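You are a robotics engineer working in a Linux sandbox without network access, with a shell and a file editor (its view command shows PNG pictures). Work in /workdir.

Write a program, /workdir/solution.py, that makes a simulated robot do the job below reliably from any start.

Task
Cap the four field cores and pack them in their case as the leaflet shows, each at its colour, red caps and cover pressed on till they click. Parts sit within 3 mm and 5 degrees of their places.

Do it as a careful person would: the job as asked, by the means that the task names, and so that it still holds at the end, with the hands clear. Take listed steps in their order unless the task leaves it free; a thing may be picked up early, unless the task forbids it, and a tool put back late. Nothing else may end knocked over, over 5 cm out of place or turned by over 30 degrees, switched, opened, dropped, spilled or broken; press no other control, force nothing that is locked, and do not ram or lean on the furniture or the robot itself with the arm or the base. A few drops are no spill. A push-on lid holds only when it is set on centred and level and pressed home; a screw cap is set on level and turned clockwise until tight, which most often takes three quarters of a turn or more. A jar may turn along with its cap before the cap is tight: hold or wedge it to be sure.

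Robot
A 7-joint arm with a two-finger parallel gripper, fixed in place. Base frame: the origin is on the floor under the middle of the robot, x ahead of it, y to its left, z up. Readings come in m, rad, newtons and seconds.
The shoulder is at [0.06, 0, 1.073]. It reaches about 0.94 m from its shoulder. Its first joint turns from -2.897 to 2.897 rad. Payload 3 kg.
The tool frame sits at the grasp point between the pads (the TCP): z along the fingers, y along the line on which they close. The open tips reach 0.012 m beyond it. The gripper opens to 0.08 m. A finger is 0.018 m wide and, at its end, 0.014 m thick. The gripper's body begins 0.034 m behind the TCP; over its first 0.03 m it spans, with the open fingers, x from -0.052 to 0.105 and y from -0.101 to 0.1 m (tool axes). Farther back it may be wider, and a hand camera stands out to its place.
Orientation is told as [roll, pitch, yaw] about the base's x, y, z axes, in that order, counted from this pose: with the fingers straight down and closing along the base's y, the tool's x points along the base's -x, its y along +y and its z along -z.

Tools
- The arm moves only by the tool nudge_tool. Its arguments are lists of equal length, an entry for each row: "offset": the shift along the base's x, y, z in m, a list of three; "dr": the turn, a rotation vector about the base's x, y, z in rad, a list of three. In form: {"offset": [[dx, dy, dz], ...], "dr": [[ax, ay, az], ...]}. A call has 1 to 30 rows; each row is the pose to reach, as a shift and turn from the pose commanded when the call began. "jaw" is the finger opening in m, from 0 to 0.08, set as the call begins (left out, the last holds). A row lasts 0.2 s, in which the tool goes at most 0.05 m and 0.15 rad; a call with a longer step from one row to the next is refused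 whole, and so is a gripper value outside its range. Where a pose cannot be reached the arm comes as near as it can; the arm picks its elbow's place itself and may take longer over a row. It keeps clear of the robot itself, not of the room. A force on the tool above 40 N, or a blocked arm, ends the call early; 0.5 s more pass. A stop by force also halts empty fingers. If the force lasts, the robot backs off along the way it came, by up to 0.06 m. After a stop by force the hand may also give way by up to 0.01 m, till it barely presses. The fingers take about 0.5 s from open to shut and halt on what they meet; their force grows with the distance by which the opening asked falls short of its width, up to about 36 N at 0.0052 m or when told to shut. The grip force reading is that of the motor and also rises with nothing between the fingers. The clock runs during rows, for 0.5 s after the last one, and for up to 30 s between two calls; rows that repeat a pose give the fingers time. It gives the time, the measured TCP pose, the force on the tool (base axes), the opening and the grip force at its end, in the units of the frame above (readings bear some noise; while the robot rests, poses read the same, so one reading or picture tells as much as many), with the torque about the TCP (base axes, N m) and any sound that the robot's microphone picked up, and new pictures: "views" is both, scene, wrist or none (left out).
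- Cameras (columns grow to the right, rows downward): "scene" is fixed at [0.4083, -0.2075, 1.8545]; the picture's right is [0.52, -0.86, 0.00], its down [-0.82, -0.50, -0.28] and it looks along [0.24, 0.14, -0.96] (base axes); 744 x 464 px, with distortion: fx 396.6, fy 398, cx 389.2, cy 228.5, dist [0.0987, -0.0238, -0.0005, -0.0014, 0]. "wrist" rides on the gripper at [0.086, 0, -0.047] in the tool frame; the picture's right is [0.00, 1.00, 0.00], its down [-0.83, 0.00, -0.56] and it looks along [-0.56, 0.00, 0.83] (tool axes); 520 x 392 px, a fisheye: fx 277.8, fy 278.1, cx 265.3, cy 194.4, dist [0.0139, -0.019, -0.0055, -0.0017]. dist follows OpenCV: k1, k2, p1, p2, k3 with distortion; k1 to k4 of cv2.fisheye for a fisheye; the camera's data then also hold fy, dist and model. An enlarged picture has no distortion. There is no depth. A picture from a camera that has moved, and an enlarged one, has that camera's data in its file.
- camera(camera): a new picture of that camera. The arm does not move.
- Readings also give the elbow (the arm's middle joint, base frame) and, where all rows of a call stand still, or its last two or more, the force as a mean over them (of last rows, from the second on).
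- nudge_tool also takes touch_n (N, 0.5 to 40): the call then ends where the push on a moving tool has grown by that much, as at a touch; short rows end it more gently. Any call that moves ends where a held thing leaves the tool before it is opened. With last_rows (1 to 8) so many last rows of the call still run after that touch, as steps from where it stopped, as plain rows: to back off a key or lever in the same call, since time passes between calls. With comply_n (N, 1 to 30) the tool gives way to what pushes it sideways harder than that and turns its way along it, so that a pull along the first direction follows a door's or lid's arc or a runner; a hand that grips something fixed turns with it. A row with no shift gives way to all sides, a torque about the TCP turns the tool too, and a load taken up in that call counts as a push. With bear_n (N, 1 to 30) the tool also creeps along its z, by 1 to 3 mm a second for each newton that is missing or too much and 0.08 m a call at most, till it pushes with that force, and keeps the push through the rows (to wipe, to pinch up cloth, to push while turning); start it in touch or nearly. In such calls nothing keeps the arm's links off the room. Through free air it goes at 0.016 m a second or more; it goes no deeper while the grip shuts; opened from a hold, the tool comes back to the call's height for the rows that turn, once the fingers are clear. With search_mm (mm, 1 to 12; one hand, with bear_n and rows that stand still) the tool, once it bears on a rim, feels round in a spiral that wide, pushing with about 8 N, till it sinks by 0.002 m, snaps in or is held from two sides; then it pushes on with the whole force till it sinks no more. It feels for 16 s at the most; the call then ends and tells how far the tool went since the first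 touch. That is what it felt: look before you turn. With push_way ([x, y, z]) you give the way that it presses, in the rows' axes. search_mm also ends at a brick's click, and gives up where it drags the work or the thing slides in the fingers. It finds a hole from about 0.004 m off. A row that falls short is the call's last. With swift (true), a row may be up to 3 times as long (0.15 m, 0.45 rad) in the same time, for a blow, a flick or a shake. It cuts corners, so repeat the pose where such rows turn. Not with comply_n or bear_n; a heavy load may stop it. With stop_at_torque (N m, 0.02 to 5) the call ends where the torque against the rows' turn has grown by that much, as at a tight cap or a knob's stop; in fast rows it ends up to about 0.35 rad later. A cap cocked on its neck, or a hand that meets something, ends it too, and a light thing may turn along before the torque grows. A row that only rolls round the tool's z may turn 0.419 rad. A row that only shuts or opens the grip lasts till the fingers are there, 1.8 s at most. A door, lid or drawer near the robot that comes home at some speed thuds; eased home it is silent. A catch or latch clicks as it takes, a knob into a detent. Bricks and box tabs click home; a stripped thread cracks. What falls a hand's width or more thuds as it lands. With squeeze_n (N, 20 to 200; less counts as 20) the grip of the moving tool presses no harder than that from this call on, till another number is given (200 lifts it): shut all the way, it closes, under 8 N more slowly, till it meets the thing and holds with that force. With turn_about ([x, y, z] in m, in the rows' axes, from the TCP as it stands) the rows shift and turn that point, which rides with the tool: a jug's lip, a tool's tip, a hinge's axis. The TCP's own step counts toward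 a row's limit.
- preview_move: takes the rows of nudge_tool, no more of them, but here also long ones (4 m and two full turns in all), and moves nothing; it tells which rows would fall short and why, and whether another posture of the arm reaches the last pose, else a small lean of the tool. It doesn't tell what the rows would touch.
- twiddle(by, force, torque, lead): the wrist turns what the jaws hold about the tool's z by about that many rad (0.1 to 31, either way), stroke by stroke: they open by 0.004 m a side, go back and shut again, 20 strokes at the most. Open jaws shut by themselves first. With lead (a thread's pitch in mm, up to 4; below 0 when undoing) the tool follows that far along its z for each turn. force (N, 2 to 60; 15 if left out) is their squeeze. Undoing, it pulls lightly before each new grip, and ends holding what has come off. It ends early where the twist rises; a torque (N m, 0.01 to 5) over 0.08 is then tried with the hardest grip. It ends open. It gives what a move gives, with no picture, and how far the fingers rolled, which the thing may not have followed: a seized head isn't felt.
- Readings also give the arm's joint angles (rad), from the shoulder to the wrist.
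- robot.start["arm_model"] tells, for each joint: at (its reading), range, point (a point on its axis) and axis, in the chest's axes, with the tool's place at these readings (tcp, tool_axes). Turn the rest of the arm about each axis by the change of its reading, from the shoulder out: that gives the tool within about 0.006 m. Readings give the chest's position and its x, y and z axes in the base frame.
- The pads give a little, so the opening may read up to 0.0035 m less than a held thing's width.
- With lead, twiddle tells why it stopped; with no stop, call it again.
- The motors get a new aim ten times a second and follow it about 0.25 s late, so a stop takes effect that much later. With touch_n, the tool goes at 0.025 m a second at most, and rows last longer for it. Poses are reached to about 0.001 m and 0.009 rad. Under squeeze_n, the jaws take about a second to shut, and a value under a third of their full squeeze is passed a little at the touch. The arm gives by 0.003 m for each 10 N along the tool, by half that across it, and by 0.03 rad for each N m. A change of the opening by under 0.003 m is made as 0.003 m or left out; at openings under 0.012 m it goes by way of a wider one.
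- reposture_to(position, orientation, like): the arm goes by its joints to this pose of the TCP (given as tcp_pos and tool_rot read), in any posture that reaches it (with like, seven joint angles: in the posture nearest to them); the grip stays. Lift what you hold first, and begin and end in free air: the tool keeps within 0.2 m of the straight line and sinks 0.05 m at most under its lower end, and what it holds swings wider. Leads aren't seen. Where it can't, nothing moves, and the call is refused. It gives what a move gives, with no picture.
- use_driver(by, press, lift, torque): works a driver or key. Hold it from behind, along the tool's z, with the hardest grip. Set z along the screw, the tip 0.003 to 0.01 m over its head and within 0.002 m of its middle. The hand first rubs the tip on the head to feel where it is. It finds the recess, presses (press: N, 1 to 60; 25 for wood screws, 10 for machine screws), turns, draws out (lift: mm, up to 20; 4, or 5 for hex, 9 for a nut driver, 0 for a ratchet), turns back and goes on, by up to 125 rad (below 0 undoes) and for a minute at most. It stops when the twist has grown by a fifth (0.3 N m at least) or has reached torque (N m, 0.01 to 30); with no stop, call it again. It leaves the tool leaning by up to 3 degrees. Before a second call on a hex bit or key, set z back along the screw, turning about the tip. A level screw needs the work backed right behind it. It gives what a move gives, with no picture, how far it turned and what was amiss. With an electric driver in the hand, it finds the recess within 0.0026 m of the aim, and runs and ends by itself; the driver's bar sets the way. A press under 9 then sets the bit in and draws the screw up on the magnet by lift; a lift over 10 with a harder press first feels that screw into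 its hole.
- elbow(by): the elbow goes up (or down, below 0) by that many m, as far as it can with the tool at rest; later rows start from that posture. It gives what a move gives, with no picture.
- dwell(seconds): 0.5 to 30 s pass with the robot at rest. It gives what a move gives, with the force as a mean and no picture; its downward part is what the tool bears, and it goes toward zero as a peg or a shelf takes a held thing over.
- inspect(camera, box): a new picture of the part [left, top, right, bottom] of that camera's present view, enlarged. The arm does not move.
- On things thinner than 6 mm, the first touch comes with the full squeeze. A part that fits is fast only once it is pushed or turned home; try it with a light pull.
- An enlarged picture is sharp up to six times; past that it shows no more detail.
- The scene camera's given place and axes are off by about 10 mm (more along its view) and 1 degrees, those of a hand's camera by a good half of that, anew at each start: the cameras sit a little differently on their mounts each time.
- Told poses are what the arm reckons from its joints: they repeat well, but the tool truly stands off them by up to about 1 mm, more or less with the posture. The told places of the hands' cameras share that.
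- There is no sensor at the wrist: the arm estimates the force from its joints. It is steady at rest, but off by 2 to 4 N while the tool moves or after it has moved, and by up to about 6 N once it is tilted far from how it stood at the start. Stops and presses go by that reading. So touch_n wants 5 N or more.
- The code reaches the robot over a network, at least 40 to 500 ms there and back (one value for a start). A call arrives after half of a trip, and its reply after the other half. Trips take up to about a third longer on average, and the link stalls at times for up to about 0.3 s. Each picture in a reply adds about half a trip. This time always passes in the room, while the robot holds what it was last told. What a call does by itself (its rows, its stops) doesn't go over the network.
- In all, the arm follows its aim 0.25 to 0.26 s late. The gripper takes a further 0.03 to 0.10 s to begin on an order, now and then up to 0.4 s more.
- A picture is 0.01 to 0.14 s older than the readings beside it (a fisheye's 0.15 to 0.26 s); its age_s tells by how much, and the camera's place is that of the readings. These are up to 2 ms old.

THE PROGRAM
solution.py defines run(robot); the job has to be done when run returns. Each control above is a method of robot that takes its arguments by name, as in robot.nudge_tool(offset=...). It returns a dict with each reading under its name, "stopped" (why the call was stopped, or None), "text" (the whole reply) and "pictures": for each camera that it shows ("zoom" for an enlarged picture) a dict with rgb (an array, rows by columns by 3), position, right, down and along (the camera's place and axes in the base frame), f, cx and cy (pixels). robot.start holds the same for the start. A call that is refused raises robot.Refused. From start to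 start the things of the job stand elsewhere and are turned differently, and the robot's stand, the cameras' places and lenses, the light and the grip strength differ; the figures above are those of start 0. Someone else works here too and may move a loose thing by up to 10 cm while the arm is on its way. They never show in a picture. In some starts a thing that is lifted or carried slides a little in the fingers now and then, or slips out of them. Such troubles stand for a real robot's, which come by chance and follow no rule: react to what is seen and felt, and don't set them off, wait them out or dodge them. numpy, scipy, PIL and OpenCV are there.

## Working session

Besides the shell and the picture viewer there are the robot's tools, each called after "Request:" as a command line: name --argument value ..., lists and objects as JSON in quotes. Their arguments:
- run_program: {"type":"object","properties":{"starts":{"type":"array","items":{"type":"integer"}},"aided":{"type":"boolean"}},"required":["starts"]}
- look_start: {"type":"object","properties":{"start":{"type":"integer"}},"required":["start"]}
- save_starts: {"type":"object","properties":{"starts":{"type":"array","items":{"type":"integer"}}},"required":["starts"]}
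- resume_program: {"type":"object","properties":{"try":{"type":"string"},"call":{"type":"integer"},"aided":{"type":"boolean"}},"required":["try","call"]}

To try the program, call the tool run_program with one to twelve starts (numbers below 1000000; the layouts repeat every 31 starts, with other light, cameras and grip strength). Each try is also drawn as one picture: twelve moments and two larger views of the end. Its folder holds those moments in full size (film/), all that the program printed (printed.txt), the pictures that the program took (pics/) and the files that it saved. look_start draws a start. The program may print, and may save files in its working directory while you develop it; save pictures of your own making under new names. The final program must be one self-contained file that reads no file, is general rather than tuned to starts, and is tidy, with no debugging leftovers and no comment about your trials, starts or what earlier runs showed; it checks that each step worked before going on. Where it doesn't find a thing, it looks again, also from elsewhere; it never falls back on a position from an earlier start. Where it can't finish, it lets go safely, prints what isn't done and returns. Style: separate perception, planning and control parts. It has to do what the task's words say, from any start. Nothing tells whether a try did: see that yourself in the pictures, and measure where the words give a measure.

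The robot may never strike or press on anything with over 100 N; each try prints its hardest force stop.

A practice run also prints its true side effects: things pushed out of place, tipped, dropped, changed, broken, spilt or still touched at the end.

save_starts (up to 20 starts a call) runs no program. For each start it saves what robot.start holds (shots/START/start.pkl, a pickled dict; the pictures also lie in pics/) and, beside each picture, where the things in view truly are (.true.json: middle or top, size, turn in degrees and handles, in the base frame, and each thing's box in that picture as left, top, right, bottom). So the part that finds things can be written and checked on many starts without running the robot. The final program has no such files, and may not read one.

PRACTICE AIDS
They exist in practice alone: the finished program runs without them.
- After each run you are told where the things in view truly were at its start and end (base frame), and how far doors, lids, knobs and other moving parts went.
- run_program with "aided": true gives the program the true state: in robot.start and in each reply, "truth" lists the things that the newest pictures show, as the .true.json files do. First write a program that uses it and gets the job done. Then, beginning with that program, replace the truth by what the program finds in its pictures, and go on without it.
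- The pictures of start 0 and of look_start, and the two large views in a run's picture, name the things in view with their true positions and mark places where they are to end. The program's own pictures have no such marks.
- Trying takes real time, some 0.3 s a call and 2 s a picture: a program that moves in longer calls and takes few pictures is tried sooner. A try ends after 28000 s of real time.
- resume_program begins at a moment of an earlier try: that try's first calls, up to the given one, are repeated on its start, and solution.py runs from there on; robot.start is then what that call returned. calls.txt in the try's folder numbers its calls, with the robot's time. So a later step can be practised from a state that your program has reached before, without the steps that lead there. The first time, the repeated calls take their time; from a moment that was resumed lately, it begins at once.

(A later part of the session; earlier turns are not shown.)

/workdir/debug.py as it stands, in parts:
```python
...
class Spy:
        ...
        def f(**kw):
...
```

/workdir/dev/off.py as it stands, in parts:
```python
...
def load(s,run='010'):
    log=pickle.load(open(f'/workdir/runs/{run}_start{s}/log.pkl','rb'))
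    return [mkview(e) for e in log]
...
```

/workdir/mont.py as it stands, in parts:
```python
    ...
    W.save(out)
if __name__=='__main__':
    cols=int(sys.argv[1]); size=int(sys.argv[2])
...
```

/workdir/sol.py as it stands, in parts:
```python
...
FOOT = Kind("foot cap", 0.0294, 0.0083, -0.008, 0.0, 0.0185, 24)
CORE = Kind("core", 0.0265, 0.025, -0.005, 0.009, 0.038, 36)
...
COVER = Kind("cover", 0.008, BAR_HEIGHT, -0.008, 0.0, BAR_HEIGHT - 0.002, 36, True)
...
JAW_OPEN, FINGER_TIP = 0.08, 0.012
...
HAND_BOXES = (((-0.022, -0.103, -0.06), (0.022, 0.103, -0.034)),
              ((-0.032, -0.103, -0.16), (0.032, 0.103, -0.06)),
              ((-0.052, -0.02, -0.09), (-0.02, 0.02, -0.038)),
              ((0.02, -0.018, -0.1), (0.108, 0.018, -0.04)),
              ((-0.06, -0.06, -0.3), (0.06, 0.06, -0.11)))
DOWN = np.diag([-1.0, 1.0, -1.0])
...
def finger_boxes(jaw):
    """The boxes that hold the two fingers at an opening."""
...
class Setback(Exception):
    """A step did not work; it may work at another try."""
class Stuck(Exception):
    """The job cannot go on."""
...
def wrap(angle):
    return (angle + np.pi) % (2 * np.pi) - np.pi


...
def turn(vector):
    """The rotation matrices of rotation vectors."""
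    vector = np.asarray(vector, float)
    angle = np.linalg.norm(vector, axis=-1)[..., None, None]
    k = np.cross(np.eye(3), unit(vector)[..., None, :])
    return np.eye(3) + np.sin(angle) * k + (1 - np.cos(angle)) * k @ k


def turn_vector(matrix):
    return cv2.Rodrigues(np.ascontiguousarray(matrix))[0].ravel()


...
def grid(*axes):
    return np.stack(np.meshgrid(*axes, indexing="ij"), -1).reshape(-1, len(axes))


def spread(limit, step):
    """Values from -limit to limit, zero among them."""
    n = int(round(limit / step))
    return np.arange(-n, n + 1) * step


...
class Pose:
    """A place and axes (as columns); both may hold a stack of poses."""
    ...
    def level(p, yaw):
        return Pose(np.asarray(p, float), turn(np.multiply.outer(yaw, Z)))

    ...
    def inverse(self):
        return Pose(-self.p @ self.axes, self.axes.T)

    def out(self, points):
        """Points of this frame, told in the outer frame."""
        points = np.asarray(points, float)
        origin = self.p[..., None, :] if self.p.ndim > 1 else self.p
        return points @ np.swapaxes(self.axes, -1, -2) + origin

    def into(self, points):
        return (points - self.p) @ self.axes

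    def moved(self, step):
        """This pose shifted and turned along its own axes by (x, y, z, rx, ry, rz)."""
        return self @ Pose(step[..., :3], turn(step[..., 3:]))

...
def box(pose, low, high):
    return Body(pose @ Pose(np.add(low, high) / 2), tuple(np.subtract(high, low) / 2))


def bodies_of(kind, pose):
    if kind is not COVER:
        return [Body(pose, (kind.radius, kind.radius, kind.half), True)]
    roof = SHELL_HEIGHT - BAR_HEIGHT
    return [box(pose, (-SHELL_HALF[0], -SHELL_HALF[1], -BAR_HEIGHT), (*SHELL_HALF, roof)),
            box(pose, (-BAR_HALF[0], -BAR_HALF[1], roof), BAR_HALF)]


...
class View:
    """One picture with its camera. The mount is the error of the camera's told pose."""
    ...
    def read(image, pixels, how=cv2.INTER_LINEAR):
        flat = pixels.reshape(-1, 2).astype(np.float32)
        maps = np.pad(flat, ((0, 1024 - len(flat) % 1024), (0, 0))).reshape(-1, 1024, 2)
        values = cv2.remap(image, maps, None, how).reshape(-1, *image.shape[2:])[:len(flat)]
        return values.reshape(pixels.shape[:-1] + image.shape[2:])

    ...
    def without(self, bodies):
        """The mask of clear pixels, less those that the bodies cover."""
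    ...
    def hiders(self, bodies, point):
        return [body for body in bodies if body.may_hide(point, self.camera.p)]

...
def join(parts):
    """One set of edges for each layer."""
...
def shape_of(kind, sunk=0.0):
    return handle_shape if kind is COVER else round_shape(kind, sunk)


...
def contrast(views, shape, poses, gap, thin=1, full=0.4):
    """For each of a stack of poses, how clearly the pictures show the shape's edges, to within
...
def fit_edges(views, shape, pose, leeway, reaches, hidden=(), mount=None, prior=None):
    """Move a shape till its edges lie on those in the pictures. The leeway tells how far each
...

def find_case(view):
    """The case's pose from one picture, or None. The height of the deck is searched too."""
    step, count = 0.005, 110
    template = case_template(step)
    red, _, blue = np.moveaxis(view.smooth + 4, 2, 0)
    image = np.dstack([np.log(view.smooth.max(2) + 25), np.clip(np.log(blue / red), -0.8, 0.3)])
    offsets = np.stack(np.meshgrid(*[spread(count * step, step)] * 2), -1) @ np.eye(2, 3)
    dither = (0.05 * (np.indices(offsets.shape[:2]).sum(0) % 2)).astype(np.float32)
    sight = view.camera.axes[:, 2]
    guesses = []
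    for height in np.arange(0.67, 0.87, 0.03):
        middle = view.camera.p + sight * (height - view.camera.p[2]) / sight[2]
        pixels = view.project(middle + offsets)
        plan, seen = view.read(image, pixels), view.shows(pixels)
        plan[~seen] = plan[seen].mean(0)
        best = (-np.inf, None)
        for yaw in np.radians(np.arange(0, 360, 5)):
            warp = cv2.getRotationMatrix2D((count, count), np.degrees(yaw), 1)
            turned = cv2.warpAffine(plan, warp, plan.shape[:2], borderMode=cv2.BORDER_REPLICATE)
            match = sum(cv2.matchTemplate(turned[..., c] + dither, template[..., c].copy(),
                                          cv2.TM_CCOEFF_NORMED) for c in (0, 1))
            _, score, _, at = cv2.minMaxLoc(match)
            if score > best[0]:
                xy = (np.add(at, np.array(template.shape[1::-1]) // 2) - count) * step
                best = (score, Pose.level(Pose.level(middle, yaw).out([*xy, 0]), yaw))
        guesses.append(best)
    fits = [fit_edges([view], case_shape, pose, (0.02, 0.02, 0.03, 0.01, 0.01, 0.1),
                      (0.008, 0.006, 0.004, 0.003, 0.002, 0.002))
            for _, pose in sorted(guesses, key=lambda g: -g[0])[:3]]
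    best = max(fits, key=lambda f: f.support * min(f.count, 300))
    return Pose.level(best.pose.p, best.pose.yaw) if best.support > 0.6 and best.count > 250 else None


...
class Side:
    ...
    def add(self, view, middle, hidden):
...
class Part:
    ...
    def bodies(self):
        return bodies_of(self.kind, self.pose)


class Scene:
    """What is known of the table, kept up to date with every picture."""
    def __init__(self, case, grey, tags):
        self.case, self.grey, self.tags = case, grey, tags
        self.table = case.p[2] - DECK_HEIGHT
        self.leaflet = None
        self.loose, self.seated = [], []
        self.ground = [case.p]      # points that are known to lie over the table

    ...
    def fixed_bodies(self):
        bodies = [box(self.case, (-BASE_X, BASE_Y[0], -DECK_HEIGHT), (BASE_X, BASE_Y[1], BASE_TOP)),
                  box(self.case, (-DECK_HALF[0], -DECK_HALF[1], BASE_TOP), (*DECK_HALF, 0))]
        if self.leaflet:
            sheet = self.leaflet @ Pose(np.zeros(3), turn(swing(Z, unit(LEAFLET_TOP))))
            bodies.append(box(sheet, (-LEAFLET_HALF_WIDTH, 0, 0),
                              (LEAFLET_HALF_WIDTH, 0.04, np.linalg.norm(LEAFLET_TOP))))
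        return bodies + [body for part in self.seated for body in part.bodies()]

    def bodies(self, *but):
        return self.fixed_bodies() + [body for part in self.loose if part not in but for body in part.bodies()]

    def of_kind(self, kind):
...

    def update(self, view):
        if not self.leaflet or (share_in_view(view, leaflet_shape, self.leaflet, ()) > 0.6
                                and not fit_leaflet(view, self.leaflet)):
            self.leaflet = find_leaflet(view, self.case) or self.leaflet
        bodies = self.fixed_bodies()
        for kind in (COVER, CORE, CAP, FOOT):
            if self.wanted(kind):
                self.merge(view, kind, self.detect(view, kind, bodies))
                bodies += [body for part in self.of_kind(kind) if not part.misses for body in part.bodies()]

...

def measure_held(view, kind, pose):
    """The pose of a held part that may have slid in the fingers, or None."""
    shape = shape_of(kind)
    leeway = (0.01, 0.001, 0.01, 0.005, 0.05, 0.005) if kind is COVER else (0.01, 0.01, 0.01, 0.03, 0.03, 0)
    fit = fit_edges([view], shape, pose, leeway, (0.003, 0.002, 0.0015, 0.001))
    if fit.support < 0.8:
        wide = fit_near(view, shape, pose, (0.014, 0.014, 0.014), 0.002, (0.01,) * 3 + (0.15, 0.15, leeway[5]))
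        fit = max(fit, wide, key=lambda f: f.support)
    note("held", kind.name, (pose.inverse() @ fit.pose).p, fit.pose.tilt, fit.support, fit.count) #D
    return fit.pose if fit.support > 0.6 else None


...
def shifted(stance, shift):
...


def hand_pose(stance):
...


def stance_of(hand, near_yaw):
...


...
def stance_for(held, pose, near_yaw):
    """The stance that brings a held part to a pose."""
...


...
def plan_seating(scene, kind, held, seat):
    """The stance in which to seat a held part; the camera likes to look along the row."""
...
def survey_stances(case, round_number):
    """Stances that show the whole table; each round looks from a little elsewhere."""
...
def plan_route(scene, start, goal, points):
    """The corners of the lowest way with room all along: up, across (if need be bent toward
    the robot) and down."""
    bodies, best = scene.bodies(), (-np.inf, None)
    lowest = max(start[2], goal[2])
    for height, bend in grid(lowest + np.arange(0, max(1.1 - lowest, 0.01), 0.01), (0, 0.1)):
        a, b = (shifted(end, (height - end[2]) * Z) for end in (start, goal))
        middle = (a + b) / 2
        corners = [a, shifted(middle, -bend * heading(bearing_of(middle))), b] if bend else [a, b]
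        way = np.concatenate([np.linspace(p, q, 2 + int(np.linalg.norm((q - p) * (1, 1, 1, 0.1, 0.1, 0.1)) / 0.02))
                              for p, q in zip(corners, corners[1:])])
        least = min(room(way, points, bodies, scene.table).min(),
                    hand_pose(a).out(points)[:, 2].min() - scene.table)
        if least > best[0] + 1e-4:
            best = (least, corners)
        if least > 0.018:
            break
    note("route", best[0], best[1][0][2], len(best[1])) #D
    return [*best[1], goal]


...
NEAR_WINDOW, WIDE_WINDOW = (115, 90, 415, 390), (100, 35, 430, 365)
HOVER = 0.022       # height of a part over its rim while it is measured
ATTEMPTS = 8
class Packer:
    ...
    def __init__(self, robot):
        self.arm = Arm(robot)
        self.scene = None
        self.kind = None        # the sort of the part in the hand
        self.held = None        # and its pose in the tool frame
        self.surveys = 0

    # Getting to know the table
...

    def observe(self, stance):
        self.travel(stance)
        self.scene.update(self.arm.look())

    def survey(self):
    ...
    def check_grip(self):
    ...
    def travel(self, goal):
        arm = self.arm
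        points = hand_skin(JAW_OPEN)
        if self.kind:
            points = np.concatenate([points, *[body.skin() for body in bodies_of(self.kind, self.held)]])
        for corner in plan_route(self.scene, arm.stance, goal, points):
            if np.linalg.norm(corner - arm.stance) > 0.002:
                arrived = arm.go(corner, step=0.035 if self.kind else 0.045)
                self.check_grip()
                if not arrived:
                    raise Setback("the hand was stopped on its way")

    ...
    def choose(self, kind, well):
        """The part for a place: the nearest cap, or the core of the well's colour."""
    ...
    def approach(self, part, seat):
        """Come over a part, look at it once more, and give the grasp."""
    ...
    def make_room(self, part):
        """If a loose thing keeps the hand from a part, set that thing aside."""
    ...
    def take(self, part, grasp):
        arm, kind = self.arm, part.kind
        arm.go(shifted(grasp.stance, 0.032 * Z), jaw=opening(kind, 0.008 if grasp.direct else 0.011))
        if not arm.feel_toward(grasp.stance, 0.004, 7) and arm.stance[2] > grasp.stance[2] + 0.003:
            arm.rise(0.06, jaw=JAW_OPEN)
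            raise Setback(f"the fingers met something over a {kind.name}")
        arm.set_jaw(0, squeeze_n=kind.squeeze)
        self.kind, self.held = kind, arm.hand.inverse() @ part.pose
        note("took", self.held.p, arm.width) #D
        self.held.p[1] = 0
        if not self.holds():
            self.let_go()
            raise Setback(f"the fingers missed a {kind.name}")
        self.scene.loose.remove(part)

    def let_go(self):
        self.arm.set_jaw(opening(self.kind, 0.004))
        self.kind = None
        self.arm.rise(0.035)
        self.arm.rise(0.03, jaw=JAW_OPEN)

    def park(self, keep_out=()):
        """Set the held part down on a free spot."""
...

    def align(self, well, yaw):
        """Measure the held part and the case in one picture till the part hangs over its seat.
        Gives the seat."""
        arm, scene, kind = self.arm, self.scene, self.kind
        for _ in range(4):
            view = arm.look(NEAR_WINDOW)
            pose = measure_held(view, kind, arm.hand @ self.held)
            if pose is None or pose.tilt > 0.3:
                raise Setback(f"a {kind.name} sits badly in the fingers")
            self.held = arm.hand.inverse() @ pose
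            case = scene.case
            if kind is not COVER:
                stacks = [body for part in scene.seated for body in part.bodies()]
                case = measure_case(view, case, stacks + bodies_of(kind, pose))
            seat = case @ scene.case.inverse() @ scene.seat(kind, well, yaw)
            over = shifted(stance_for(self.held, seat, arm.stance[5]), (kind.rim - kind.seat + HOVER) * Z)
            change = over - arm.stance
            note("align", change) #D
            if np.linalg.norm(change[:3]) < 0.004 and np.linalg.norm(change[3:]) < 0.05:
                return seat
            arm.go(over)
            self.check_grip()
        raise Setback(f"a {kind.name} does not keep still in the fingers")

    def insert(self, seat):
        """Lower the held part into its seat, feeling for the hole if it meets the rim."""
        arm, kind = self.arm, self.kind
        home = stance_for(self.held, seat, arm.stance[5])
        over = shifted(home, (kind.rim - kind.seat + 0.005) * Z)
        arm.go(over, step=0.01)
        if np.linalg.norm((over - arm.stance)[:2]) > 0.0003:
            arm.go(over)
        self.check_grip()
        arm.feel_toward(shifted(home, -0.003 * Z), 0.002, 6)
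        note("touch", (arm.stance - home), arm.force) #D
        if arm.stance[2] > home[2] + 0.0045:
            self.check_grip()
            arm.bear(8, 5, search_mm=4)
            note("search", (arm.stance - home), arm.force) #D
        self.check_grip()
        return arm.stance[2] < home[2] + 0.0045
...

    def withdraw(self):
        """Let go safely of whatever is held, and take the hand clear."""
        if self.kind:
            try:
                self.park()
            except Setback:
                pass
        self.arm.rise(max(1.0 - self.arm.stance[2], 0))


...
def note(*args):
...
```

```bash
cd /workdir; cat runs/006*/printed.txt | cut -c1-220 | head -70
```

```text
table [0.4504, 0.0306, 0.7681] [-0.002, 0.002, 1.571] [0.1, -0.1, 0.4] None 0.0799 0.0 stopped in row 2: the force on the tool changed by as much as was asked; the commanded pose now lies on the row's line, as far along 
rest [0.4504, 0.0306, 0.7681] [-0.002, 0.002, 1.571] [0.3, 0.0, 0.4] [0.22, -0.01, 0.45] 0.0799 0.2 None ['stops so far: 1, the hardest at 40 N'] ['stops so far']
table shut [0.4499, 0.0295, 0.7524] [-0.002, 0.002, 1.573] [-1.7, -0.6, 2.4] None 0.0 23.3 stopped in row 9: the force on the tool changed by as much as was asked; the commanded pose now lies on the row's line, as far al
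rest [0.4499, 0.0295, 0.7524] [-0.002, 0.002, 1.571] [-0.2, -0.2, -0.5] [-0.15, -0.23, -0.43] 0.0 23.3 None ['stops so far: 1, the hardest at 40 N'] ['stops so far']
down [0.5091, 0.2709, 0.7606] [-0.002, 0.002, 1.578] [0.7, -0.3, 0.1] [0.47, -0.58, 0.01] 0.0799 0.1 None ['stops so far: 1, the hardest at 40 N'] ['stops so far']
grip [0.5092, 0.2711, 0.7607] [-0.002, 0.002, 1.578] [0.8, -0.3, 0.2] [0.8, -0.34, 0.13] 0.0581 17.2 None ['stops so far: 1, the hardest at 40 N'] ['stops so far']
lift [0.5095, 0.2698, 0.8997] [-0.002, 0.002, 1.578] [-0.8, -0.1, 0.5] [-0.72, -0.11, 0.52] 0.0581 17.7 None ['stops so far: 1, the hardest at 40 N'] ['stops so far']
over [0.5553, 0.1435, 0.795] [0.002, -0.003, 1.574] [-0.1, 0.4, 0.4] [0.0, 0.49, 0.46] 0.0581 17.7 None ['stops so far: 1, the hardest at 40 N'] ['stops so far']
seat [0.5556, 0.1441, 0.7765] [0.002, -0.003, 1.574] [1.3, -1.2, -0.1] None 0.0581 17.8 stopped in row 12: the force on the tool changed by as much as was asked; the commanded pose now lies on the row's line, as far alon
rest [0.5556, 0.1442, 0.7766] [0.002, -0.003, 1.574] [1.3, -1.0, -0.5] [1.33, -1.09, -0.42] 0.0581 17.7 None ['stops so far: 1, the hardest at 40 N'] ['stops so far']
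open [0.5557, 0.1441, 0.7767] [0.003, 0.002, 1.569] [0.9, -1.0, -0.8] [0.93, -0.75, -0.74] 0.07 0.1 None ['stops so far: 1, the hardest at 40 N'] ['stops so far']
up [0.555, 0.1435, 0.8594] [0.003, 0.002, 1.569] [0.2, -0.9, 1.7] [0.32, -0.59, 1.97] 0.07 0.1 None ['stops so far: 1, the hardest at 40 N'] ['stops so far']
down [0.4045, 0.2844, 0.7782] [0.0, -0.004, 1.565] [-1.2, 0.0, 1.2] [-0.76, -0.08, 0.63] 0.0799 0.0 None ['stops so far: 1, the hardest at 40 N'] ['stops so far']
grip [0.4046, 0.2844, 0.7783] [0.0, -0.002, 1.565] [0.1, -0.9, 3.5] [-0.67, -0.27, 2.22] 0.0531 18.0 None ['stops so far: 1, the hardest at 40 N'] ['stops so far']
lift [0.4058, 0.2839, 0.8997] [-0.004, 0.0, 1.566] [0.0, 1.3, -3.0] [0.32, 0.62, -2.38] 0.0531 17.7 None ['stops so far: 1, the hardest at 40 N'] ['stops so far']
over [0.5551, 0.1441, 0.8191] [-0.005, 0.002, 1.569] [-0.1, 0.5, -1.6] [0.03, 0.5, -1.58] 0.0531 18.1 None ['stops so far: 1, the hardest at 40 N'] ['stops so far']
seat [0.5552, 0.1446, 0.7974] [-0.005, 0.002, 1.569] [0.4, -0.3, -1.7] None 0.0531 18.4 stopped in row 14: the force on the tool changed by as much as was asked; the commanded pose now lies on the row's line, as far alon
rest [0.5553, 0.1446, 0.7974] [-0.005, 0.002, 1.569] [0.3, -0.3, -1.8] [0.31, -0.31, -1.76] 0.0531 18.0 None ['stops so far: 1, the hardest at 40 N'] ['stops so far']
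open [0.5553, 0.1446, 0.7973] [-0.005, 0.002, 1.569] [0.7, -0.2, 0.6] [0.61, -0.26, 0.29] 0.0703 0.1 None ['stops so far: 1, the hardest at 40 N'] ['stops so far']
up [0.5554, 0.1433, 0.89] [-0.005, 0.002, 1.569] [0.2, 0.7, 1.5] [0.05, 0.5, 1.48] 0.0703 0.0 None ['stops so far: 1, the hardest at 40 N'] ['stops so far']
down [0.5473, -0.1894, 0.7551] [0.0, -0.001, 1.574] [0.7, -0.1, 0.9] [0.8, 0.07, 0.54] 0.0799 0.1 None ['stops so far: 1, the hardest at 40 N'] ['stops so far']
grip [0.5473, -0.1894, 0.7551] [0.0, -0.001, 1.574] [0.7, -0.1, 0.8] [0.73, -0.13, 0.83] 0.0584 17.6 None ['stops so far: 1, the hardest at 40 N'] ['stops so far']
lift [0.5467, -0.1894, 0.8994] [0.0, -0.001, 1.574] [-0.2, 0.9, 0.4] [-0.63, 0.81, 0.71] 0.0584 17.4 None ['stops so far: 1, the hardest at 40 N'] ['stops so far']
over [0.5552, 0.1446, 0.8351] [0.004, -0.002, 1.571] [1.8, -1.9, -0.1] [1.66, -1.67, -0.13] 0.0584 17.4 None ['stops so far: 1, the hardest at 40 N'] ['stops so far']
seat [0.5558, 0.1441, 0.8149] [0.004, -0.002, 1.571] [0.0, 1.0, 2.5] None 0.0584 17.6 stopped in row 13: the force on the tool changed by as much as was asked; the commanded pose now lies on the row's line, as far along 
rest [0.5558, 0.1441, 0.815] [0.004, -0.002, 1.571] [0.2, 0.8, 2.2] [0.15, 0.89, 2.14] 0.0584 17.5 None ['stops so far: 1, the hardest at 40 N'] ['stops so far']
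press [0.5554, 0.1443, 0.8148] [0.004, -0.002, 1.571] [-0.1, 0.6, 3.5] [0.09, 0.47, 3.16] 0.0584 17.5 None ['stops so far: 1, the hardest at 40 N'] ['stops so far']
press [0.5556, 0.1445, 0.8148] [0.002, -0.002, 1.571] [-0.7, 0.7, 5.6] [-0.72, 0.54, 5.56] 0.0584 17.9 None ['stops so far: 1, the hardest at 40 N'] ['stops so far']
press [0.5558, 0.1443, 0.8147] [0.002, -0.004, 1.572] [-0.5, 1.5, 7.5] [-0.7, 1.47, 7.54] 0.0584 17.6 None ['stops so far: 1, the hardest at 40 N'] ['stops so far']
press [0.5559, 0.1446, 0.8146] [0.0, -0.004, 1.571] [-0.7, 0.3, 9.9] [-0.7, 0.13, 9.88] 0.0584 17.0 None ['stops so far: 1, the hardest at 40 N'] ['stops so far']
press [0.5563, 0.1446, 0.8146] [0.0, -0.004, 1.571] [-0.6, 0.9, 11.7] [-2.06, 1.47, 12.16] 0.0584 17.7 None ['stops so far: 1, the hardest at 40 N'] ['stops so far']
press [0.5563, 0.1445, 0.8146] [0.0, -0.004, 1.571] [-1.0, 0.7, 14.1] [-1.31, 0.79, 14.08] 0.0584 17.4 None ['stops so far: 1, the hardest at 40 N'] ['stops so far']
press [0.5565, 0.1446, 0.8144] [-0.002, -0.006, 1.571] [-1.7, 0.4, 15.8] [-1.85, 0.5, 15.84] 0.0584 17.5 None ['stops so far: 1, the hardest at 40 N'] ['stops so far']
press [0.5567, 0.1446, 0.8142] [0.0, -0.006, 1.571] [-2.0, 0.4, 16.3] [-2.06, 0.32, 16.28] 0.0584 16.8 None ['stops so far: 1, the hardest at 40 N'] ['stops so far']
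open [0.5565, 0.1447, 0.8146] [0.0, -0.006, 1.572] [0.8, 0.4, 0.9] [0.62, 0.31, 1.38] 0.0703 0.1 None ['heard: snap', 'stops so far: 1, the hardest at 40 N'] ['heard', 'stops so far']
up [0.5539, 0.1433, 0.8821] [0.0, -0.006, 1.572] [0.1, 0.1, 0.7] [-0.02, 0.15, 1.0] 0.0703 0.2 None ['stops so far: 1, the hardest at 40 N'] ['stops so far']
down [0.6892, 0.049, 0.8266] [0.0, -0.002, 1.569] [0.2, -1.0, -0.4] [0.56, -0.63, -0.82] 0.0799 0.1 None ['stops so far: 1, the hardest at 40 N'] ['stops so far']
grip [0.6893, 0.049, 0.8261] [0.0, -0.002, 1.572] [-0.8, 0.2, 0.8] [0.08, 0.14, 0.96] 0.0158 18.2 None ['stops so far: 1, the hardest at 40 N'] ['stops so far']
lift [0.6892, 0.0488, 0.8997] [0.001, -0.001, 1.575] [1.9, 0.1, -3.9] [1.06, 0.26, -3.44] 0.0158 18.0 None ['stops so far: 1, the hardest at 40 N'] ['stops so far']
over [0.5555, 0.0306, 0.8652] [0.002, 0.005, 1.564] [0.3, 1.2, -3.5] [0.26, 1.07, -3.62] 0.0158 17.9 None ['stops so far: 1, the hardest at 40 N'] ['stops so far']
seat [0.5554, 0.0303, 0.8435] [0.0, 0.0, 1.568] [-1.0, 1.6, -1.7] None 0.0158 18.0 stopped in row 14: the force on the tool changed by as much as was asked; the commanded pose now lies on the row's line, as far along as 
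rest [0.5554, 0.0304, 0.8435] [0.0, 0.0, 1.568] [-1.0, 1.5, -1.8] [-0.96, 1.51, -1.79] 0.0158 17.9 None ['stops so far: 1, the hardest at 40 N'] ['stops so far']
press [0.5554, 0.0303, 0.8435] [0.0, 0.0, 1.568] [-1.1, 1.5, 1.1] [-1.36, 1.52, 0.71] 0.0158 17.8 None ['stops so far: 1, the hardest at 40 N'] ['stops so far']
press [0.5554, 0.0303, 0.8435] [0.0, 0.0, 1.568] [-1.5, 1.5, 3.9] [-1.65, 1.54, 3.76] 0.0158 18.3 None ['stops so far: 1, the hardest at 40 N'] ['stops so far']
press [0.5555, 0.0304, 0.8434] [0.0, 0.0, 1.568] [-2.3, 1.3, 6.3] [-2.36, 1.5, 6.38] 0.0158 17.9 None ['stops so far: 1, the hardest at 40 N'] ['stops so far']
press [0.5555, 0.0304, 0.8434] [0.0, 0.0, 1.568] [-3.2, 1.4, 8.8] [-3.23, 1.47, 8.78] 0.0158 17.9 None ['stops so far: 1, the hardest at 40 N'] ['stops so far']
press [0.5556, 0.0304, 0.8434] [0.0, 0.0, 1.568] [-4.0, 1.4, 11.1] [-4.1, 1.4, 11.19] 0.0158 18.3 None ['stops so far: 1, the hardest at 40 N'] ['stops so far']
press [0.5556, 0.0304, 0.8434] [0.0, 0.0, 1.568] [-5.0, 1.4, 13.6] [-4.98, 1.34, 13.62] 0.0158 18.0 None ['stops so far: 1, the hardest at 40 N'] ['stops so far']
press [0.5557, 0.0304, 0.8433] [0.0, 0.0, 1.568] [-5.9, 1.3, 16.0] [-5.77, 1.28, 15.67] 0.0158 17.9 None ['stops so far: 1, the hardest at 40 N'] ['stops so far']
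press [0.5557, 0.0303, 0.8433] [0.0, 0.0, 1.569] [-5.7, 3.2, 18.1] [-5.82, 2.83, 17.76] 0.0158 17.6 None ['stops so far: 1, the hardest at 40 N'] ['stops so far']
press [0.5559, 0.0302, 0.8431] [0.0, 0.0, 1.569] [-7.2, 1.2, 20.5] [-6.78, 1.87, 19.76] 0.0158 18.0 None ['stops so far: 1, the hardest at 40 N'] ['stops so far']
press [0.5559, 0.0303, 0.8431] [0.0, 0.0, 1.569] [-7.2, 1.3, 20.4] [-7.15, 1.29, 20.48] 0.0158 17.5 None ['stops so far: 1, the hardest at 40 N'] ['stops so far']
press [0.5554, 0.0303, 0.8417] [-0.002, -0.002, 1.569] [-8.4, 0.3, 20.7] [-8.41, 0.4, 20.58] 0.0158 17.8 None ['heard: snap', 'stops so far: 1, the hardest at 40 N'] ['heard', 'stops so far']
press [0.5554, 0.0303, 0.8417] [-0.002, -0.002, 1.569] [-8.6, 0.2, 22.2] [-8.52, 0.19, 22.28] 0.0158 18.0 None ['stops so far: 1, the hardest at 40 N'] ['stops so far']
open [0.5562, 0.0304, 0.8417] [0.0, 0.0, 1.567] [0.1, 0.0, -0.1] [-0.3, 0.12, -0.3] 0.0502 0.2 None ['stops so far: 1, the hardest at 40 N'] ['stops so far']
up [0.5541, 0.0292, 0.9402] [0.0, 0.0, 1.567] [0.8, 0.3, 0.8] [0.53, 0.57, 1.1] 0.0502 0.0 None ['stops so far: 1, the hardest at 40 N'] ['stops so far']
```

```bash
cd /workdir; cat > solution.py <<'EOF'
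import numpy as np, cv2
def run(robot):
    r=robot.start
    def R(r):
        a,b,c=r['tool_rot']; f=lambda v: cv2.Rodrigues(np.array(v,float))[0]
        return f([0,0,c])@f([0,b,0])@f([a,0,0])
    cmd=np.array(r['tcp_pos']); Rc=R(r); out=[]
    def go(tag,p,yaw,n,hold=1,**kw):
        nonlocal cmd,Rc
        Rg=cv2.Rodrigues(np.array([0,0,yaw],float))[0]
        d=np.array(p)-cmd; w=cv2.Rodrigues(Rg@Rc.T)[0].ravel()
        t=np.minimum(np.arange(1,n+1+hold)/n,1)
        r=robot.nudge_tool(offset=(t[:,None]*d).tolist(),dr=(t[:,None]*w).tolist(),**kw)
        cmd=np.array(p,float); Rc=Rg
        out.append(f"{tag:6s} {np.round(1000*(np.array(r['tcp_pos'])-cmd),1)} {np.round(1000*cv2.Rodrigues(R(r)@Rc.T)[0].ravel())} {r['stopped'] or ''}")
    for k,(x,y,yaw) in enumerate([(.55,-.08,1.57),(.5,.27,0.5),(.55,-.08,1.57),(.65,.1,1.2),(.55,-.08,1.57)]):
        go('far',[x,y,.93],yaw,20)
        go('still',[x,y,.93],yaw,1)
        go('down',[x,y,.90],yaw,4)
        go('still',[x,y,.90],yaw,4)
        go('tiny',[x+.0005,y,.90],yaw,1)
        go('slow',[x,y,.895],yaw,3,touch_n=12)
        go('slow',[x,y,.89],yaw,3,touch_n=12)
        go('slow',[x,y,.885],yaw,3,touch_n=12)
        go('up',[x,y,.93],yaw,3)
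    print('\n'.join(out))
EOF
```

```text
(no output)
```

Request:
run_program --starts '[19]'

```text
start 19: the program ran to its end; ended at 78 s after 45 calls; force stops 0; side effects: none; picture: runs/012_start19/film.png
truly, at the start (base frame, m): foot cap middle [0.51, 0.271, 0.748], turned -50.0 degrees; field core middle [0.405, 0.284, 0.765], turned -124.0 degrees; foot cap middle [0.516, 0.393, 0.748], turned 75.0 degrees; field core middle [0.435, -0.146, 0.765], turned -55.0 degrees; foot cap middle [0.61, 0.292, 0.748], turned -160.0 degrees; field core middle [0.446, -0.241, 0.765], turned -149.0 degrees; foot cap middle [0.719, 0.414, 0.748], turned 153.0 degrees; field core middle [0.436, 0.17, 0.765], turned -107.0 degrees; top cap middle [0.547, -0.189, 0.746], turned -4.0 degrees; top cap middle [0.481, -0.337, 0.746], turned 8.0 degrees; top cap middle [0.682, -0.225, 0.746], turned -5.0 degrees; top cap middle [0.666, -0.377, 0.746], turned 142.0 degrees; case cover middle [0.689, 0.049, 0.786], turned -90.0 degrees; core case middle [0.549, 0.03, 0.752], turned -90.0 degrees
truly, at the end (base frame, m): foot cap middle [0.51, 0.271, 0.748], turned -50.0 degrees; field core middle [0.405, 0.284, 0.765], turned -124.0 degrees; foot cap middle [0.516, 0.393, 0.748], turned 75.0 degrees; field core middle [0.435, -0.146, 0.765], turned -55.0 degrees; foot cap middle [0.61, 0.292, 0.748], turned -160.0 degrees; field core middle [0.446, -0.241, 0.765], turned -149.0 degrees; foot cap middle [0.719, 0.414, 0.748], turned 153.0 degrees; field core middle [0.436, 0.17, 0.765], turned -107.0 degrees; top cap middle [0.547, -0.189, 0.746], turned -4.0 degrees; top cap middle [0.481, -0.337, 0.746], turned 8.0 degrees; top cap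 middle [0.682, -0.225, 0.746], turned -5.0 degrees; top cap middle [0.666, -0.377, 0.746], turned 142.0 degrees; case cover middle [0.689, 0.049, 0.786], turned -90.0 degrees; core case middle [0.549, 0.03, 0.752], turned -90.0 degrees; leaflet middle [0.869, 0.038, 0.873], turned -84.0 degrees
far    [-0.5 -0.2 -0.3] [-0. -2.  1.] 
still  [-0.5  0.  -0.2] [-0. -2. -1.] 
down   [-0.7  0.1  0. ] [-0. -2. -1.] 
still  [-0.6  0.1  0.1] [-0. -2. -1.] 
tiny   [-0.1 -0.3  0.1] [-0. -2. -1.] 
slow   [-0.1 -0.1 -0.1] [-0. -2. -1.] 
slow   [-0.2 -0.4  0.6] [-0. -2. -1.] 
slow   [-0.3 -0.2 -0.2] [-0. -2. -1.] 
up     [-0.4  0.1 -0.5] [-0. -2. -1.] 
far    [-0.1  0.2  0. ] [-2. -1.  2.] 
still  [0.  0.  0.1] [0. 0. 2.] 
down   [ 0.3 -0.4  0.2] [0. 0. 2.] 
still  [ 0.3 -0.4  0.3] [0. 0. 2.] 
tiny   [-0.2 -0.4  0.3] [0. 0. 2.] 
slow   [ 0.1 -0.4  0. ] [0. 0. 2.] 
slow   [ 0.3 -0.5  0. ] [0. 0. 2.] 
slow   [-0.1 -0.1  0. ] [0. 0. 2.] 
up     [-0.5  0.   0. ] [-2. -1.  2.] 
far    [-0.1 -0.5  0.2] [-2.  0.  1.] 
still  [-0.1 -0.2  0.2] [-2.  0.  1.] 
down   [-0.3 -0.1  0.3] [-2.  1.  1.] 
still  [-0.3 -0.1  0.4] [-2.  0.  1.] 
tiny   [ 0.1 -0.2  0.2] [-2.  0.  1.] 
slow   [ 0.4 -0.3  0.6] [-2.  0.  1.] 
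slow   [-0.1  0.2  0.1] [-2.  0.  1.] 
slow   [ 0.   0.1 -0.1] [-2.  1.  1.] 
up     [-0.4 -0.3  0.1] [-2.  0.  1.] 
far    [-0.4  0.2  0.2] [0. 0. 2.] 
still  [-0.4  0.2  0.4] [0. 0. 2.] 
down   [-0.4  0.  -0.5] [0. 0. 2.] 
still  [-0.4 -0.1 -0.4] [0. 0. 2.] 
tiny   [-0.2 -0.1  0. ] [0. 0. 2.] 
slow   [-0.1 -0.3 -0.2] [0. 0. 2.] 
slow   [0.4 0.2 0. ] [0. 0. 2.] 
slow   [ 0.4 -0.1  0.4] [0. 0. 2.] 
up     [-0.5 -0.1  0.1] [0. 0. 2.] 
far    [-0.2 -0.3 -0.5] [ 2. -2.  1.] 
still  [-0.1 -0.3 -0.5] [ 2. -2.  1.] 
down   [-0.4 -0.6 -0.4] [ 2. -2. -1.] 
still  [-0.3 -0.6 -0.3] [ 2. -2. -1.] 
tiny   [-0.8 -0.5 -0.3] [ 2. -2. -1.] 
slow   [-0.1 -0.6 -0.2] [ 2. -2. -1.] 
slow   [ 0.1  0.  -0.3] [ 2. -2. -1.] 
slow   [-0.2 -0.1 -0.5] [ 2. -2. -1.] 
up     [-0.6 -0.7  0.4] [ 2. -2.  1.]
```

```bash
cd /workdir; cat > src/m_arm.py <<'EOF'
# ======================================================================================
# Control
# ======================================================================================

class Arm:
    """Moves the hand, takes its pictures and keeps its last readings. Rows count from the
    commanded stance, the aim, which is steadier than the measured one."""
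    ASTRAY = np.array([0.0015] * 3 + [0.012] * 3)
    GIVE = 0.00035      # by how much the arm yields to each newton along the tool

    def __init__(self, robot):
        self.robot = robot
        self.mount = np.zeros(6)
        self.snaps = 0
        self.take_readings(robot.start, 0.0)
        self.aim = self.stance

    def take_readings(self, reply, near_yaw):
        roll, pitch, yaw = reply["tool_rot"]
        self.hand = Pose(np.array(reply["tcp_pos"], float),
                         turn(yaw * Z) @ turn(pitch * Y) @ turn(roll * X) @ DOWN)
        self.stance = stance_of(self.hand, near_yaw)
        self.width = reply["width"]
        self.force = np.array(reply.get("mean force") or reply["wrist_force"], float)
        self.listen(reply)

    def listen(self, reply):
        self.snaps += any(word in str(reply.get("heard")) for word in ("snap", "click"))

    def send(self, stances, **options):
        """One call through these stances. True if it ran to its end."""
        hands, start = hand_pose(np.asarray(stances)), hand_pose(self.aim)
        reply = self.robot.nudge_tool(
            offset=(hands.p - start.p).tolist(),
            dr=[turn_vector(axes @ start.axes.T).tolist() for axes in hands.axes], **options)
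        self.take_readings(reply, (self.aim[5] + stances[-1][5]) / 2)
        miss = self.stance - stances[-1]
        self.aim = stances[-1] + miss * np.where(abs(miss) > self.ASTRAY, 1, 0.15)
        return not reply["stopped"]

    def go(self, goal, step=0.045, **options):
        """Go straight to a stance, easing in and out. True unless something stopped the hand."""
        change = goal - self.aim
        rows = int(np.ceil(1.5 * max(np.linalg.norm(change[:3]) / step,
                                     (abs(change[5]) + np.hypot(*change[3:5])) / 0.14, 0.1)))
        t = np.minimum(np.arange(1, rows + 2) / rows, 1)
        way = self.aim + (t * t * (3 - 2 * t))[:, None] * change
        size = 30 if abs(change[5]) < 2.7 else 20
        return all(self.send(part, **options) for part in np.array_split(way, -(-len(way) // size)))

    def rise(self, height, step=0.025, **options):
        return self.go(shifted(self.aim, height * Z), step, **options)

    def feel_toward(self, goal, step, force):
        """Go slowly to a stance. True if the hand got there without a touch."""
        rows = int(np.ceil(np.linalg.norm((goal - self.aim)[:3]) / step)) + 1
        way = np.linspace(self.aim, goal, rows + 1)[1:]
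        return all(self.send(part, touch_n=force) for part in np.array_split(way, -(-rows // 30)))

    def set_jaw(self, jaw, **options):
        self.send([self.aim] * 4, jaw=float(jaw), **options)

    def bear(self, force, rows, **options):
        """Press straight down with a force."""
        self.send([self.aim] * rows, bear_n=force, push_way=[0, 0, -1], **options)

    def ease_off(self):
        """Rise till the hand barely presses."""
        if self.force[2] > 4:
            self.rise(self.GIVE * self.force[2])

    def look(self, window=None):
        """A picture from the hand camera, whole or a window enlarged, with the hand masked."""
        if window is None:
            reply = self.robot.camera(camera="wrist")
        else:
            reply = self.robot.inspect(camera="wrist", box=list(window))
        self.listen(reply)
        view = View(reply["pictures"]["wrist" if window is None else "zoom"], self.mount)
        view.clear = view.without([box(self.hand, np.subtract(low, 0.001), np.add(high, 0.001))
                                   for low, high in (*finger_boxes(self.width), HAND_BOXES[0])])
        return view


EOF
python3 - <<'EOF'
import re
p='/workdir/src/d_parts.py'; s=open(p).read()
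s=s.replace('''        self.loose, self.seated = [], []
''','''        self.case_lost = False
        self.loose = []
        self.seated = []            # their poses are told in the case's frame
''')
s=s.replace('''        return bodies + [body for part in self.seated for body in part.bodies()]
''','''        return bodies + self.stacks()

    def stacks(self):
        return [body for part in self.seated for body in bodies_of(part.kind, self.case @ part.pose)]
''')
s=s.replace('''    def update(self, view):
        if not self.leaflet or''','''    def follow_case(self, view, held=(), least_shift=0.0):
        """Keep up with the case, which is loose. Gives its pose as this picture has it, which takes
        out the arm's error at this spot; None if the picture does not show it there."""
        hidden = view.hiders(self.stacks() + self.loose_bodies(), self.case.p) + list(held)
        fit = fit_edges([view], case_shape, self.case, (0.004, 0.004, 0.001, 0, 0, 0.02),
                        (0.005, 0.003, 0.002, 0.001), hidden)
        note("case", self.case.into(fit.pose.p), wrap(fit.pose.yaw - self.case.yaw), fit.support, fit.count) #D
        if fit.count < 60:
            return None
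        self.case_lost = fit.support < 0.4
        if fit.support < 0.6:
            return None
        if np.linalg.norm((fit.pose.p - self.case.p)[:2]) >= least_shift:
            self.case = Pose.level([*fit.pose.p[:2], self.case.p[2]], fit.pose.yaw)
        return fit.pose

    def update(self, view):
        if not self.leaflet or''')
s=s.replace('''        return self.fixed_bodies() + [body for part in self.loose if part not in but for body in part.bodies()]
''','''        return self.fixed_bodies() + self.loose_bodies(*but)

    def loose_bodies(self, *but):
        return [body for part in self.loose if part not in but for body in part.bodies()]
''')
i=s.index('def measure_held(')
s=s[:i]+'''def measure_held(view, kind, pose, hand):
    """The pose of a held part, which may have slid or swung between the pads, or None."""
    shape = shape_of(kind)
    if kind is not COVER:
        twist = Pose.level(np.zeros(3), (pose.inverse() @ hand @ Pose(np.zeros(3), DOWN)).yaw)
    else:
        twist = Pose(np.zeros(3))
    start, leeway = pose @ twist, (0.01, 0.001, 0.01, 0.01, 0.1, 0.005 * (kind is COVER))
    fit = fit_edges([view], shape, start, leeway, (0.003, 0.002, 0.0015, 0.001))
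    if fit.support < 0.75:
        slides = start.moved(grid(spread(0.016, 0.002), [0], spread(0.016, 0.002), [0], spread(0.4, 0.08), [0]))
        first = slides[contrast([view], shape, slides, 0.0015, thin=2).argmax()]
        wide = fit_edges([view], shape, first, leeway, (0.003, 0.002, 0.0015, 0.001))
        note("wide", (start.inverse() @ wide.pose).p, wide.pose.tilt, wide.support, wide.count) #D
        fit = wide if wide.support > fit.support + 0.15 else fit
    note("held", kind.name, (start.inverse() @ fit.pose).p, fit.pose.tilt, fit.support, fit.count) #D
    return fit.pose @ twist.inverse() if fit.support > 0.55 else None


def measure_seated(view, kind, seat):
    """The pose of a part that lies at or on its seat, or None."""
    shape = shape_of(kind, kind.rim - kind.seat if kind in (FOOT, CORE) else 0)
    leeway = (0.002, 0.002, 0.002, 0.02, 0.02, 0.02 if kind is COVER else 0)
    fit = fit_edges([view], shape, seat, leeway, (0.003, 0.002, 0.0015, 0.001))
    note("seated", kind.name, seat.into(fit.pose.p), fit.pose.tilt, fit.support, fit.count) #D
    return fit.pose if fit.support > 0.55 else None


'''
open(p,'w').write(s)

p='/workdir/src/c_case.py'; s=open(p).read()
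s=s.replace('''def find_case(view):
    """The case's pose from one picture, or None. The height of the deck is searched too."""''','''def find_case(view, heights=np.arange(0.67, 0.87, 0.03), stacks=lambda case: ()):
    """The case's pose from one picture, or None. Its deck lies near one of the heights, and
    the stacks in it hide some of it."""''')
s=s.replace("for height in np.arange(0.67, 0.87, 0.03):","for height in heights:")
s=s.replace("(0.008, 0.006, 0.004, 0.003, 0.002, 0.002))","(0.008, 0.006, 0.004, 0.003, 0.002, 0.002), stacks(pose))")
s=s.replace("best.count > 250","best.count > 150")
open(p,'w').write(s)

p='/workdir/src/h_plan.py'; s=open(p).read()
s=s.replace('''                    hand_pose(a).out(points)[:, 2].min() - scene.table)
''','''                    hand_pose(a).out(points)[:, 2].min() - scene.table - 0.04)
''')
s=s.replace('''the robot) and down."""''','''the robot) and down. It is never so low that it would meet a core unseen."""''')
open(p,'w').write(s)

p='/workdir/src/p_job.py'; s=open(p).read()
s=s.replace('''        self.surveys = 0
''','''        self.direct = False     # whether it can go to its seat as it is held
        self.surveys = 0
''',1)
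s=s.replace('''    def observe(self, stance):
        self.travel(stance)
        self.scene.update(self.arm.look())
''','''    def held_bodies(self):
        return bodies_of(self.kind, self.arm.hand @ self.held) if self.kind else []

    def observe(self, stance):
        self.travel(stance)
        view = self.arm.look()
        view.clear = view.without(self.held_bodies())
        self.scene.update(view)
        return view

    def find_case_again(self):
        scene = self.scene
        for turn_number in range(3):
            view = self.observe(survey_stances(scene.case, turn_number)[1])
            case = find_case(view, [scene.case.p[2]], scene.stacks)
            if case:
                scene.case, scene.case_lost = Pose.level([*case.p[:2], scene.case.p[2]], case.yaw), False
                scene.update(view)
                return
        raise Setback("the case is not to be seen")
''')
s=s.replace('''            if np.linalg.norm(corner - arm.stance) > 0.002:
''','''            if (abs(corner - arm.aim) > arm.ASTRAY).any():
''')
s=s.replace("plan_route(self.scene, arm.stance, goal, points)","plan_route(self.scene, arm.aim, goal, points)")
s=s.replace('''        self.kind, self.held = kind, arm.hand.inverse() @ part.pose
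''','''        self.kind, self.held, self.direct = kind, arm.hand.inverse() @ part.pose, grasp.direct
''')
s=s.replace('''    def let_go(self):
        self.arm.set_jaw''','''    def let_go(self):
        self.arm.ease_off()
        self.arm.set_jaw''')
i=s.index('    def align(self'); j=s.index('    def withdraw(self')
s=s[:i]+'''    def align(self, well, yaw):
        """Measure the held part and the case in one picture till the part hangs just over its
        seat. Gives the seat."""
        arm, scene, kind = self.arm, self.scene, self.kind
        for _ in range(5):
            view = arm.look(NEAR_WINDOW)
            pose = measure_held(view, kind, arm.hand @ self.held, arm.hand)
            if pose is None or pose.tilt > 0.3:
                self.direct = False
                raise Setback(f"a {kind.name} sits badly in the fingers")
            self.held = arm.hand.inverse() @ pose
            case = scene.case if kind is COVER else scene.follow_case(view, self.held_bodies())
            if case is None:
                scene.case_lost = True
                raise Setback("the case is not where it was")
            seat = case @ scene.case.inverse() @ scene.seat(kind, well, yaw)
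            over = shifted(stance_for(self.held, seat, arm.stance[5]), (kind.rim - kind.seat + HOVER) * Z)
            change = over - arm.stance
            note("align", change) #D
            if np.linalg.norm(change[:3]) < 0.004 and np.linalg.norm(change[3:]) < 0.05:
                return seat
            arm.go(over, step=0.015)
            self.check_grip()
        self.direct = False
        raise Setback(f"a {kind.name} does not keep still in the fingers")

    def insert(self, seat):
        """Lower the held part into its seat. False if it stays on the rim."""
        arm, kind = self.arm, self.kind
        home = stance_for(self.held, seat, arm.stance[5])
        arm.go(shifted(home, (kind.rim - kind.seat + 0.005) * Z), step=0.01)
        self.check_grip()
        fingers_clear = self.scene.case.p[2] + FINGER_TIP + 0.001
        arm.feel_toward(shifted(home, max(-0.001, fingers_clear - home[2]) * Z), 0.0015, 12)
        note("touch", (arm.stance - home), arm.force) #D
        self.check_grip()
        return arm.stance[2] < home[2] + 0.005

    def press(self, snaps):
        """Press the held part till it has clicked."""
        arm = self.arm
        for force in (24, 30):
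            arm.bear(force, 8)
            note("press", arm.stance, arm.force, arm.snaps - snaps) #D
            arm.ease_off()
            if arm.snaps > snaps:
                return True
        return False

    def seat(self, well):
        arm, scene, kind = self.arm, self.scene, self.kind
        self.direct = False
        stance = plan_seating(scene, kind, self.held, scene.seat(kind, well))
        self.direct = True
        yaw = (hand_pose(stance) @ self.held).yaw - scene.case.yaw
        over = shifted(stance, (kind.rim - kind.seat + HOVER) * Z)
        self.travel(over)
        snaps = arm.snaps
        for _ in range(3):
            seat = self.align(well, yaw)
            if self.insert(seat) and (not kind.snaps or self.press(snaps)):
                break
            arm.rise(over[2] - arm.stance[2], step=0.01)
            self.check_grip()
        else:
            self.direct = False
            raise Setback(f"a {kind.name} does not go home")
        self.let_go()
        view = arm.look(WIDE_WINDOW)
        scene.seated.append(Part(kind, scene.case.inverse() @ scene.seat(kind, well, yaw)))
        case = scene.case if kind is COVER else scene.follow_case(view) or scene.case
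        seat = case @ scene.seated[-1].pose
        pose = measure_seated(view, kind, seat)
        if pose is None or np.linalg.norm(pose.p - seat.p) > 0.003 or pose.tilt > 0.07:
            print(f"A {kind.name} may not sit right.")

    def install(self, kind, well):
        for _ in range(ATTEMPTS):
            try:
                if self.scene.case_lost:
                    self.find_case_again()
                if self.kind and not self.direct:
                    self.park()
                if not self.kind:
                    part = self.choose(kind, well)
                    self.make_room(part)
                    self.take(part, self.approach(part, self.scene.seat(kind, well)))
                if self.direct:
                    return self.seat(well)
            except Setback as setback:
                note("SETBACK", setback) #D
                print(f"Trying again: {setback}.")
        raise Stuck(f"a {kind.name} could not be put in its place")

'''+s[j:]
open(p,'w').write(s)
p='/workdir/src/d_parts.py'; s=open(p).read()
s=s.replace('''    def stacks(self):
        return [body for part in self.seated for body in bodies_of(part.kind, self.case @ part.pose)]''','''    def stacks(self, case=None):
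        return [body for part in self.seated for body in bodies_of(part.kind, (case or self.case) @ part.pose)]''')
open(p,'w').write(s)
EOF
./build.sh; cp debug.py solution.py; python3 -c "import sol"; cat > dev/t11.py <<'EOF'
from off import *
import sol
def loadrun(name):
    log=pickle.load(open(f'/workdir/runs/{name}/log.pkl','rb')); out=[]
    for e in log:
        e['pic']['rgb']=cv2.imdecode(e['pic']['rgb'],-1); v=View(e['pic'],e['mount']); h=Pose(*e['hand'])
        v.clear=v.without([box(h,np.subtract(low,0.001),np.add(high,0.001)) for low,high in (*finger_boxes(e['width']),HAND_BOXES[0])])
        v.hand=h; v.n=e['n']; v.width=e['width']; out.append(v)
    return out
if __name__=='__main__':
    V=loadrun('011_start19')
    sc=Scene(Pose.level([0.5553,0.0301,0.7635],-1.5712),np.zeros(3),None)
    for i in (11,14):
        v=V[i]; pose=Pose(v.hand.p-0.0105*Z)
        p=measure_held(v,FOOT,pose,v.hand); sc.follow_case(v,bodies_of(FOOT,p or pose))
    print('\n'.join(sol.NOTES))
EOF
cd dev; python3 t11.py
```

```text
wide [-0.0131  0.     -0.0023] 0.3675 0.6849 73
held foot cap [0.0002 0.0002 0.0003] 0.0045 0.7231 65
case [ 0.0002 -0.0005  0.0007] 0.0011 0.8664 232
wide [-0.0042  0.0002  0.0224] 0.0131 0.3654 52
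held foot cap [0.0013 0.0001 0.0006] 0.003 0.6212 66
case [ 0.0002 -0.0025  0.001 ] -0.0105 0.8584 233
```

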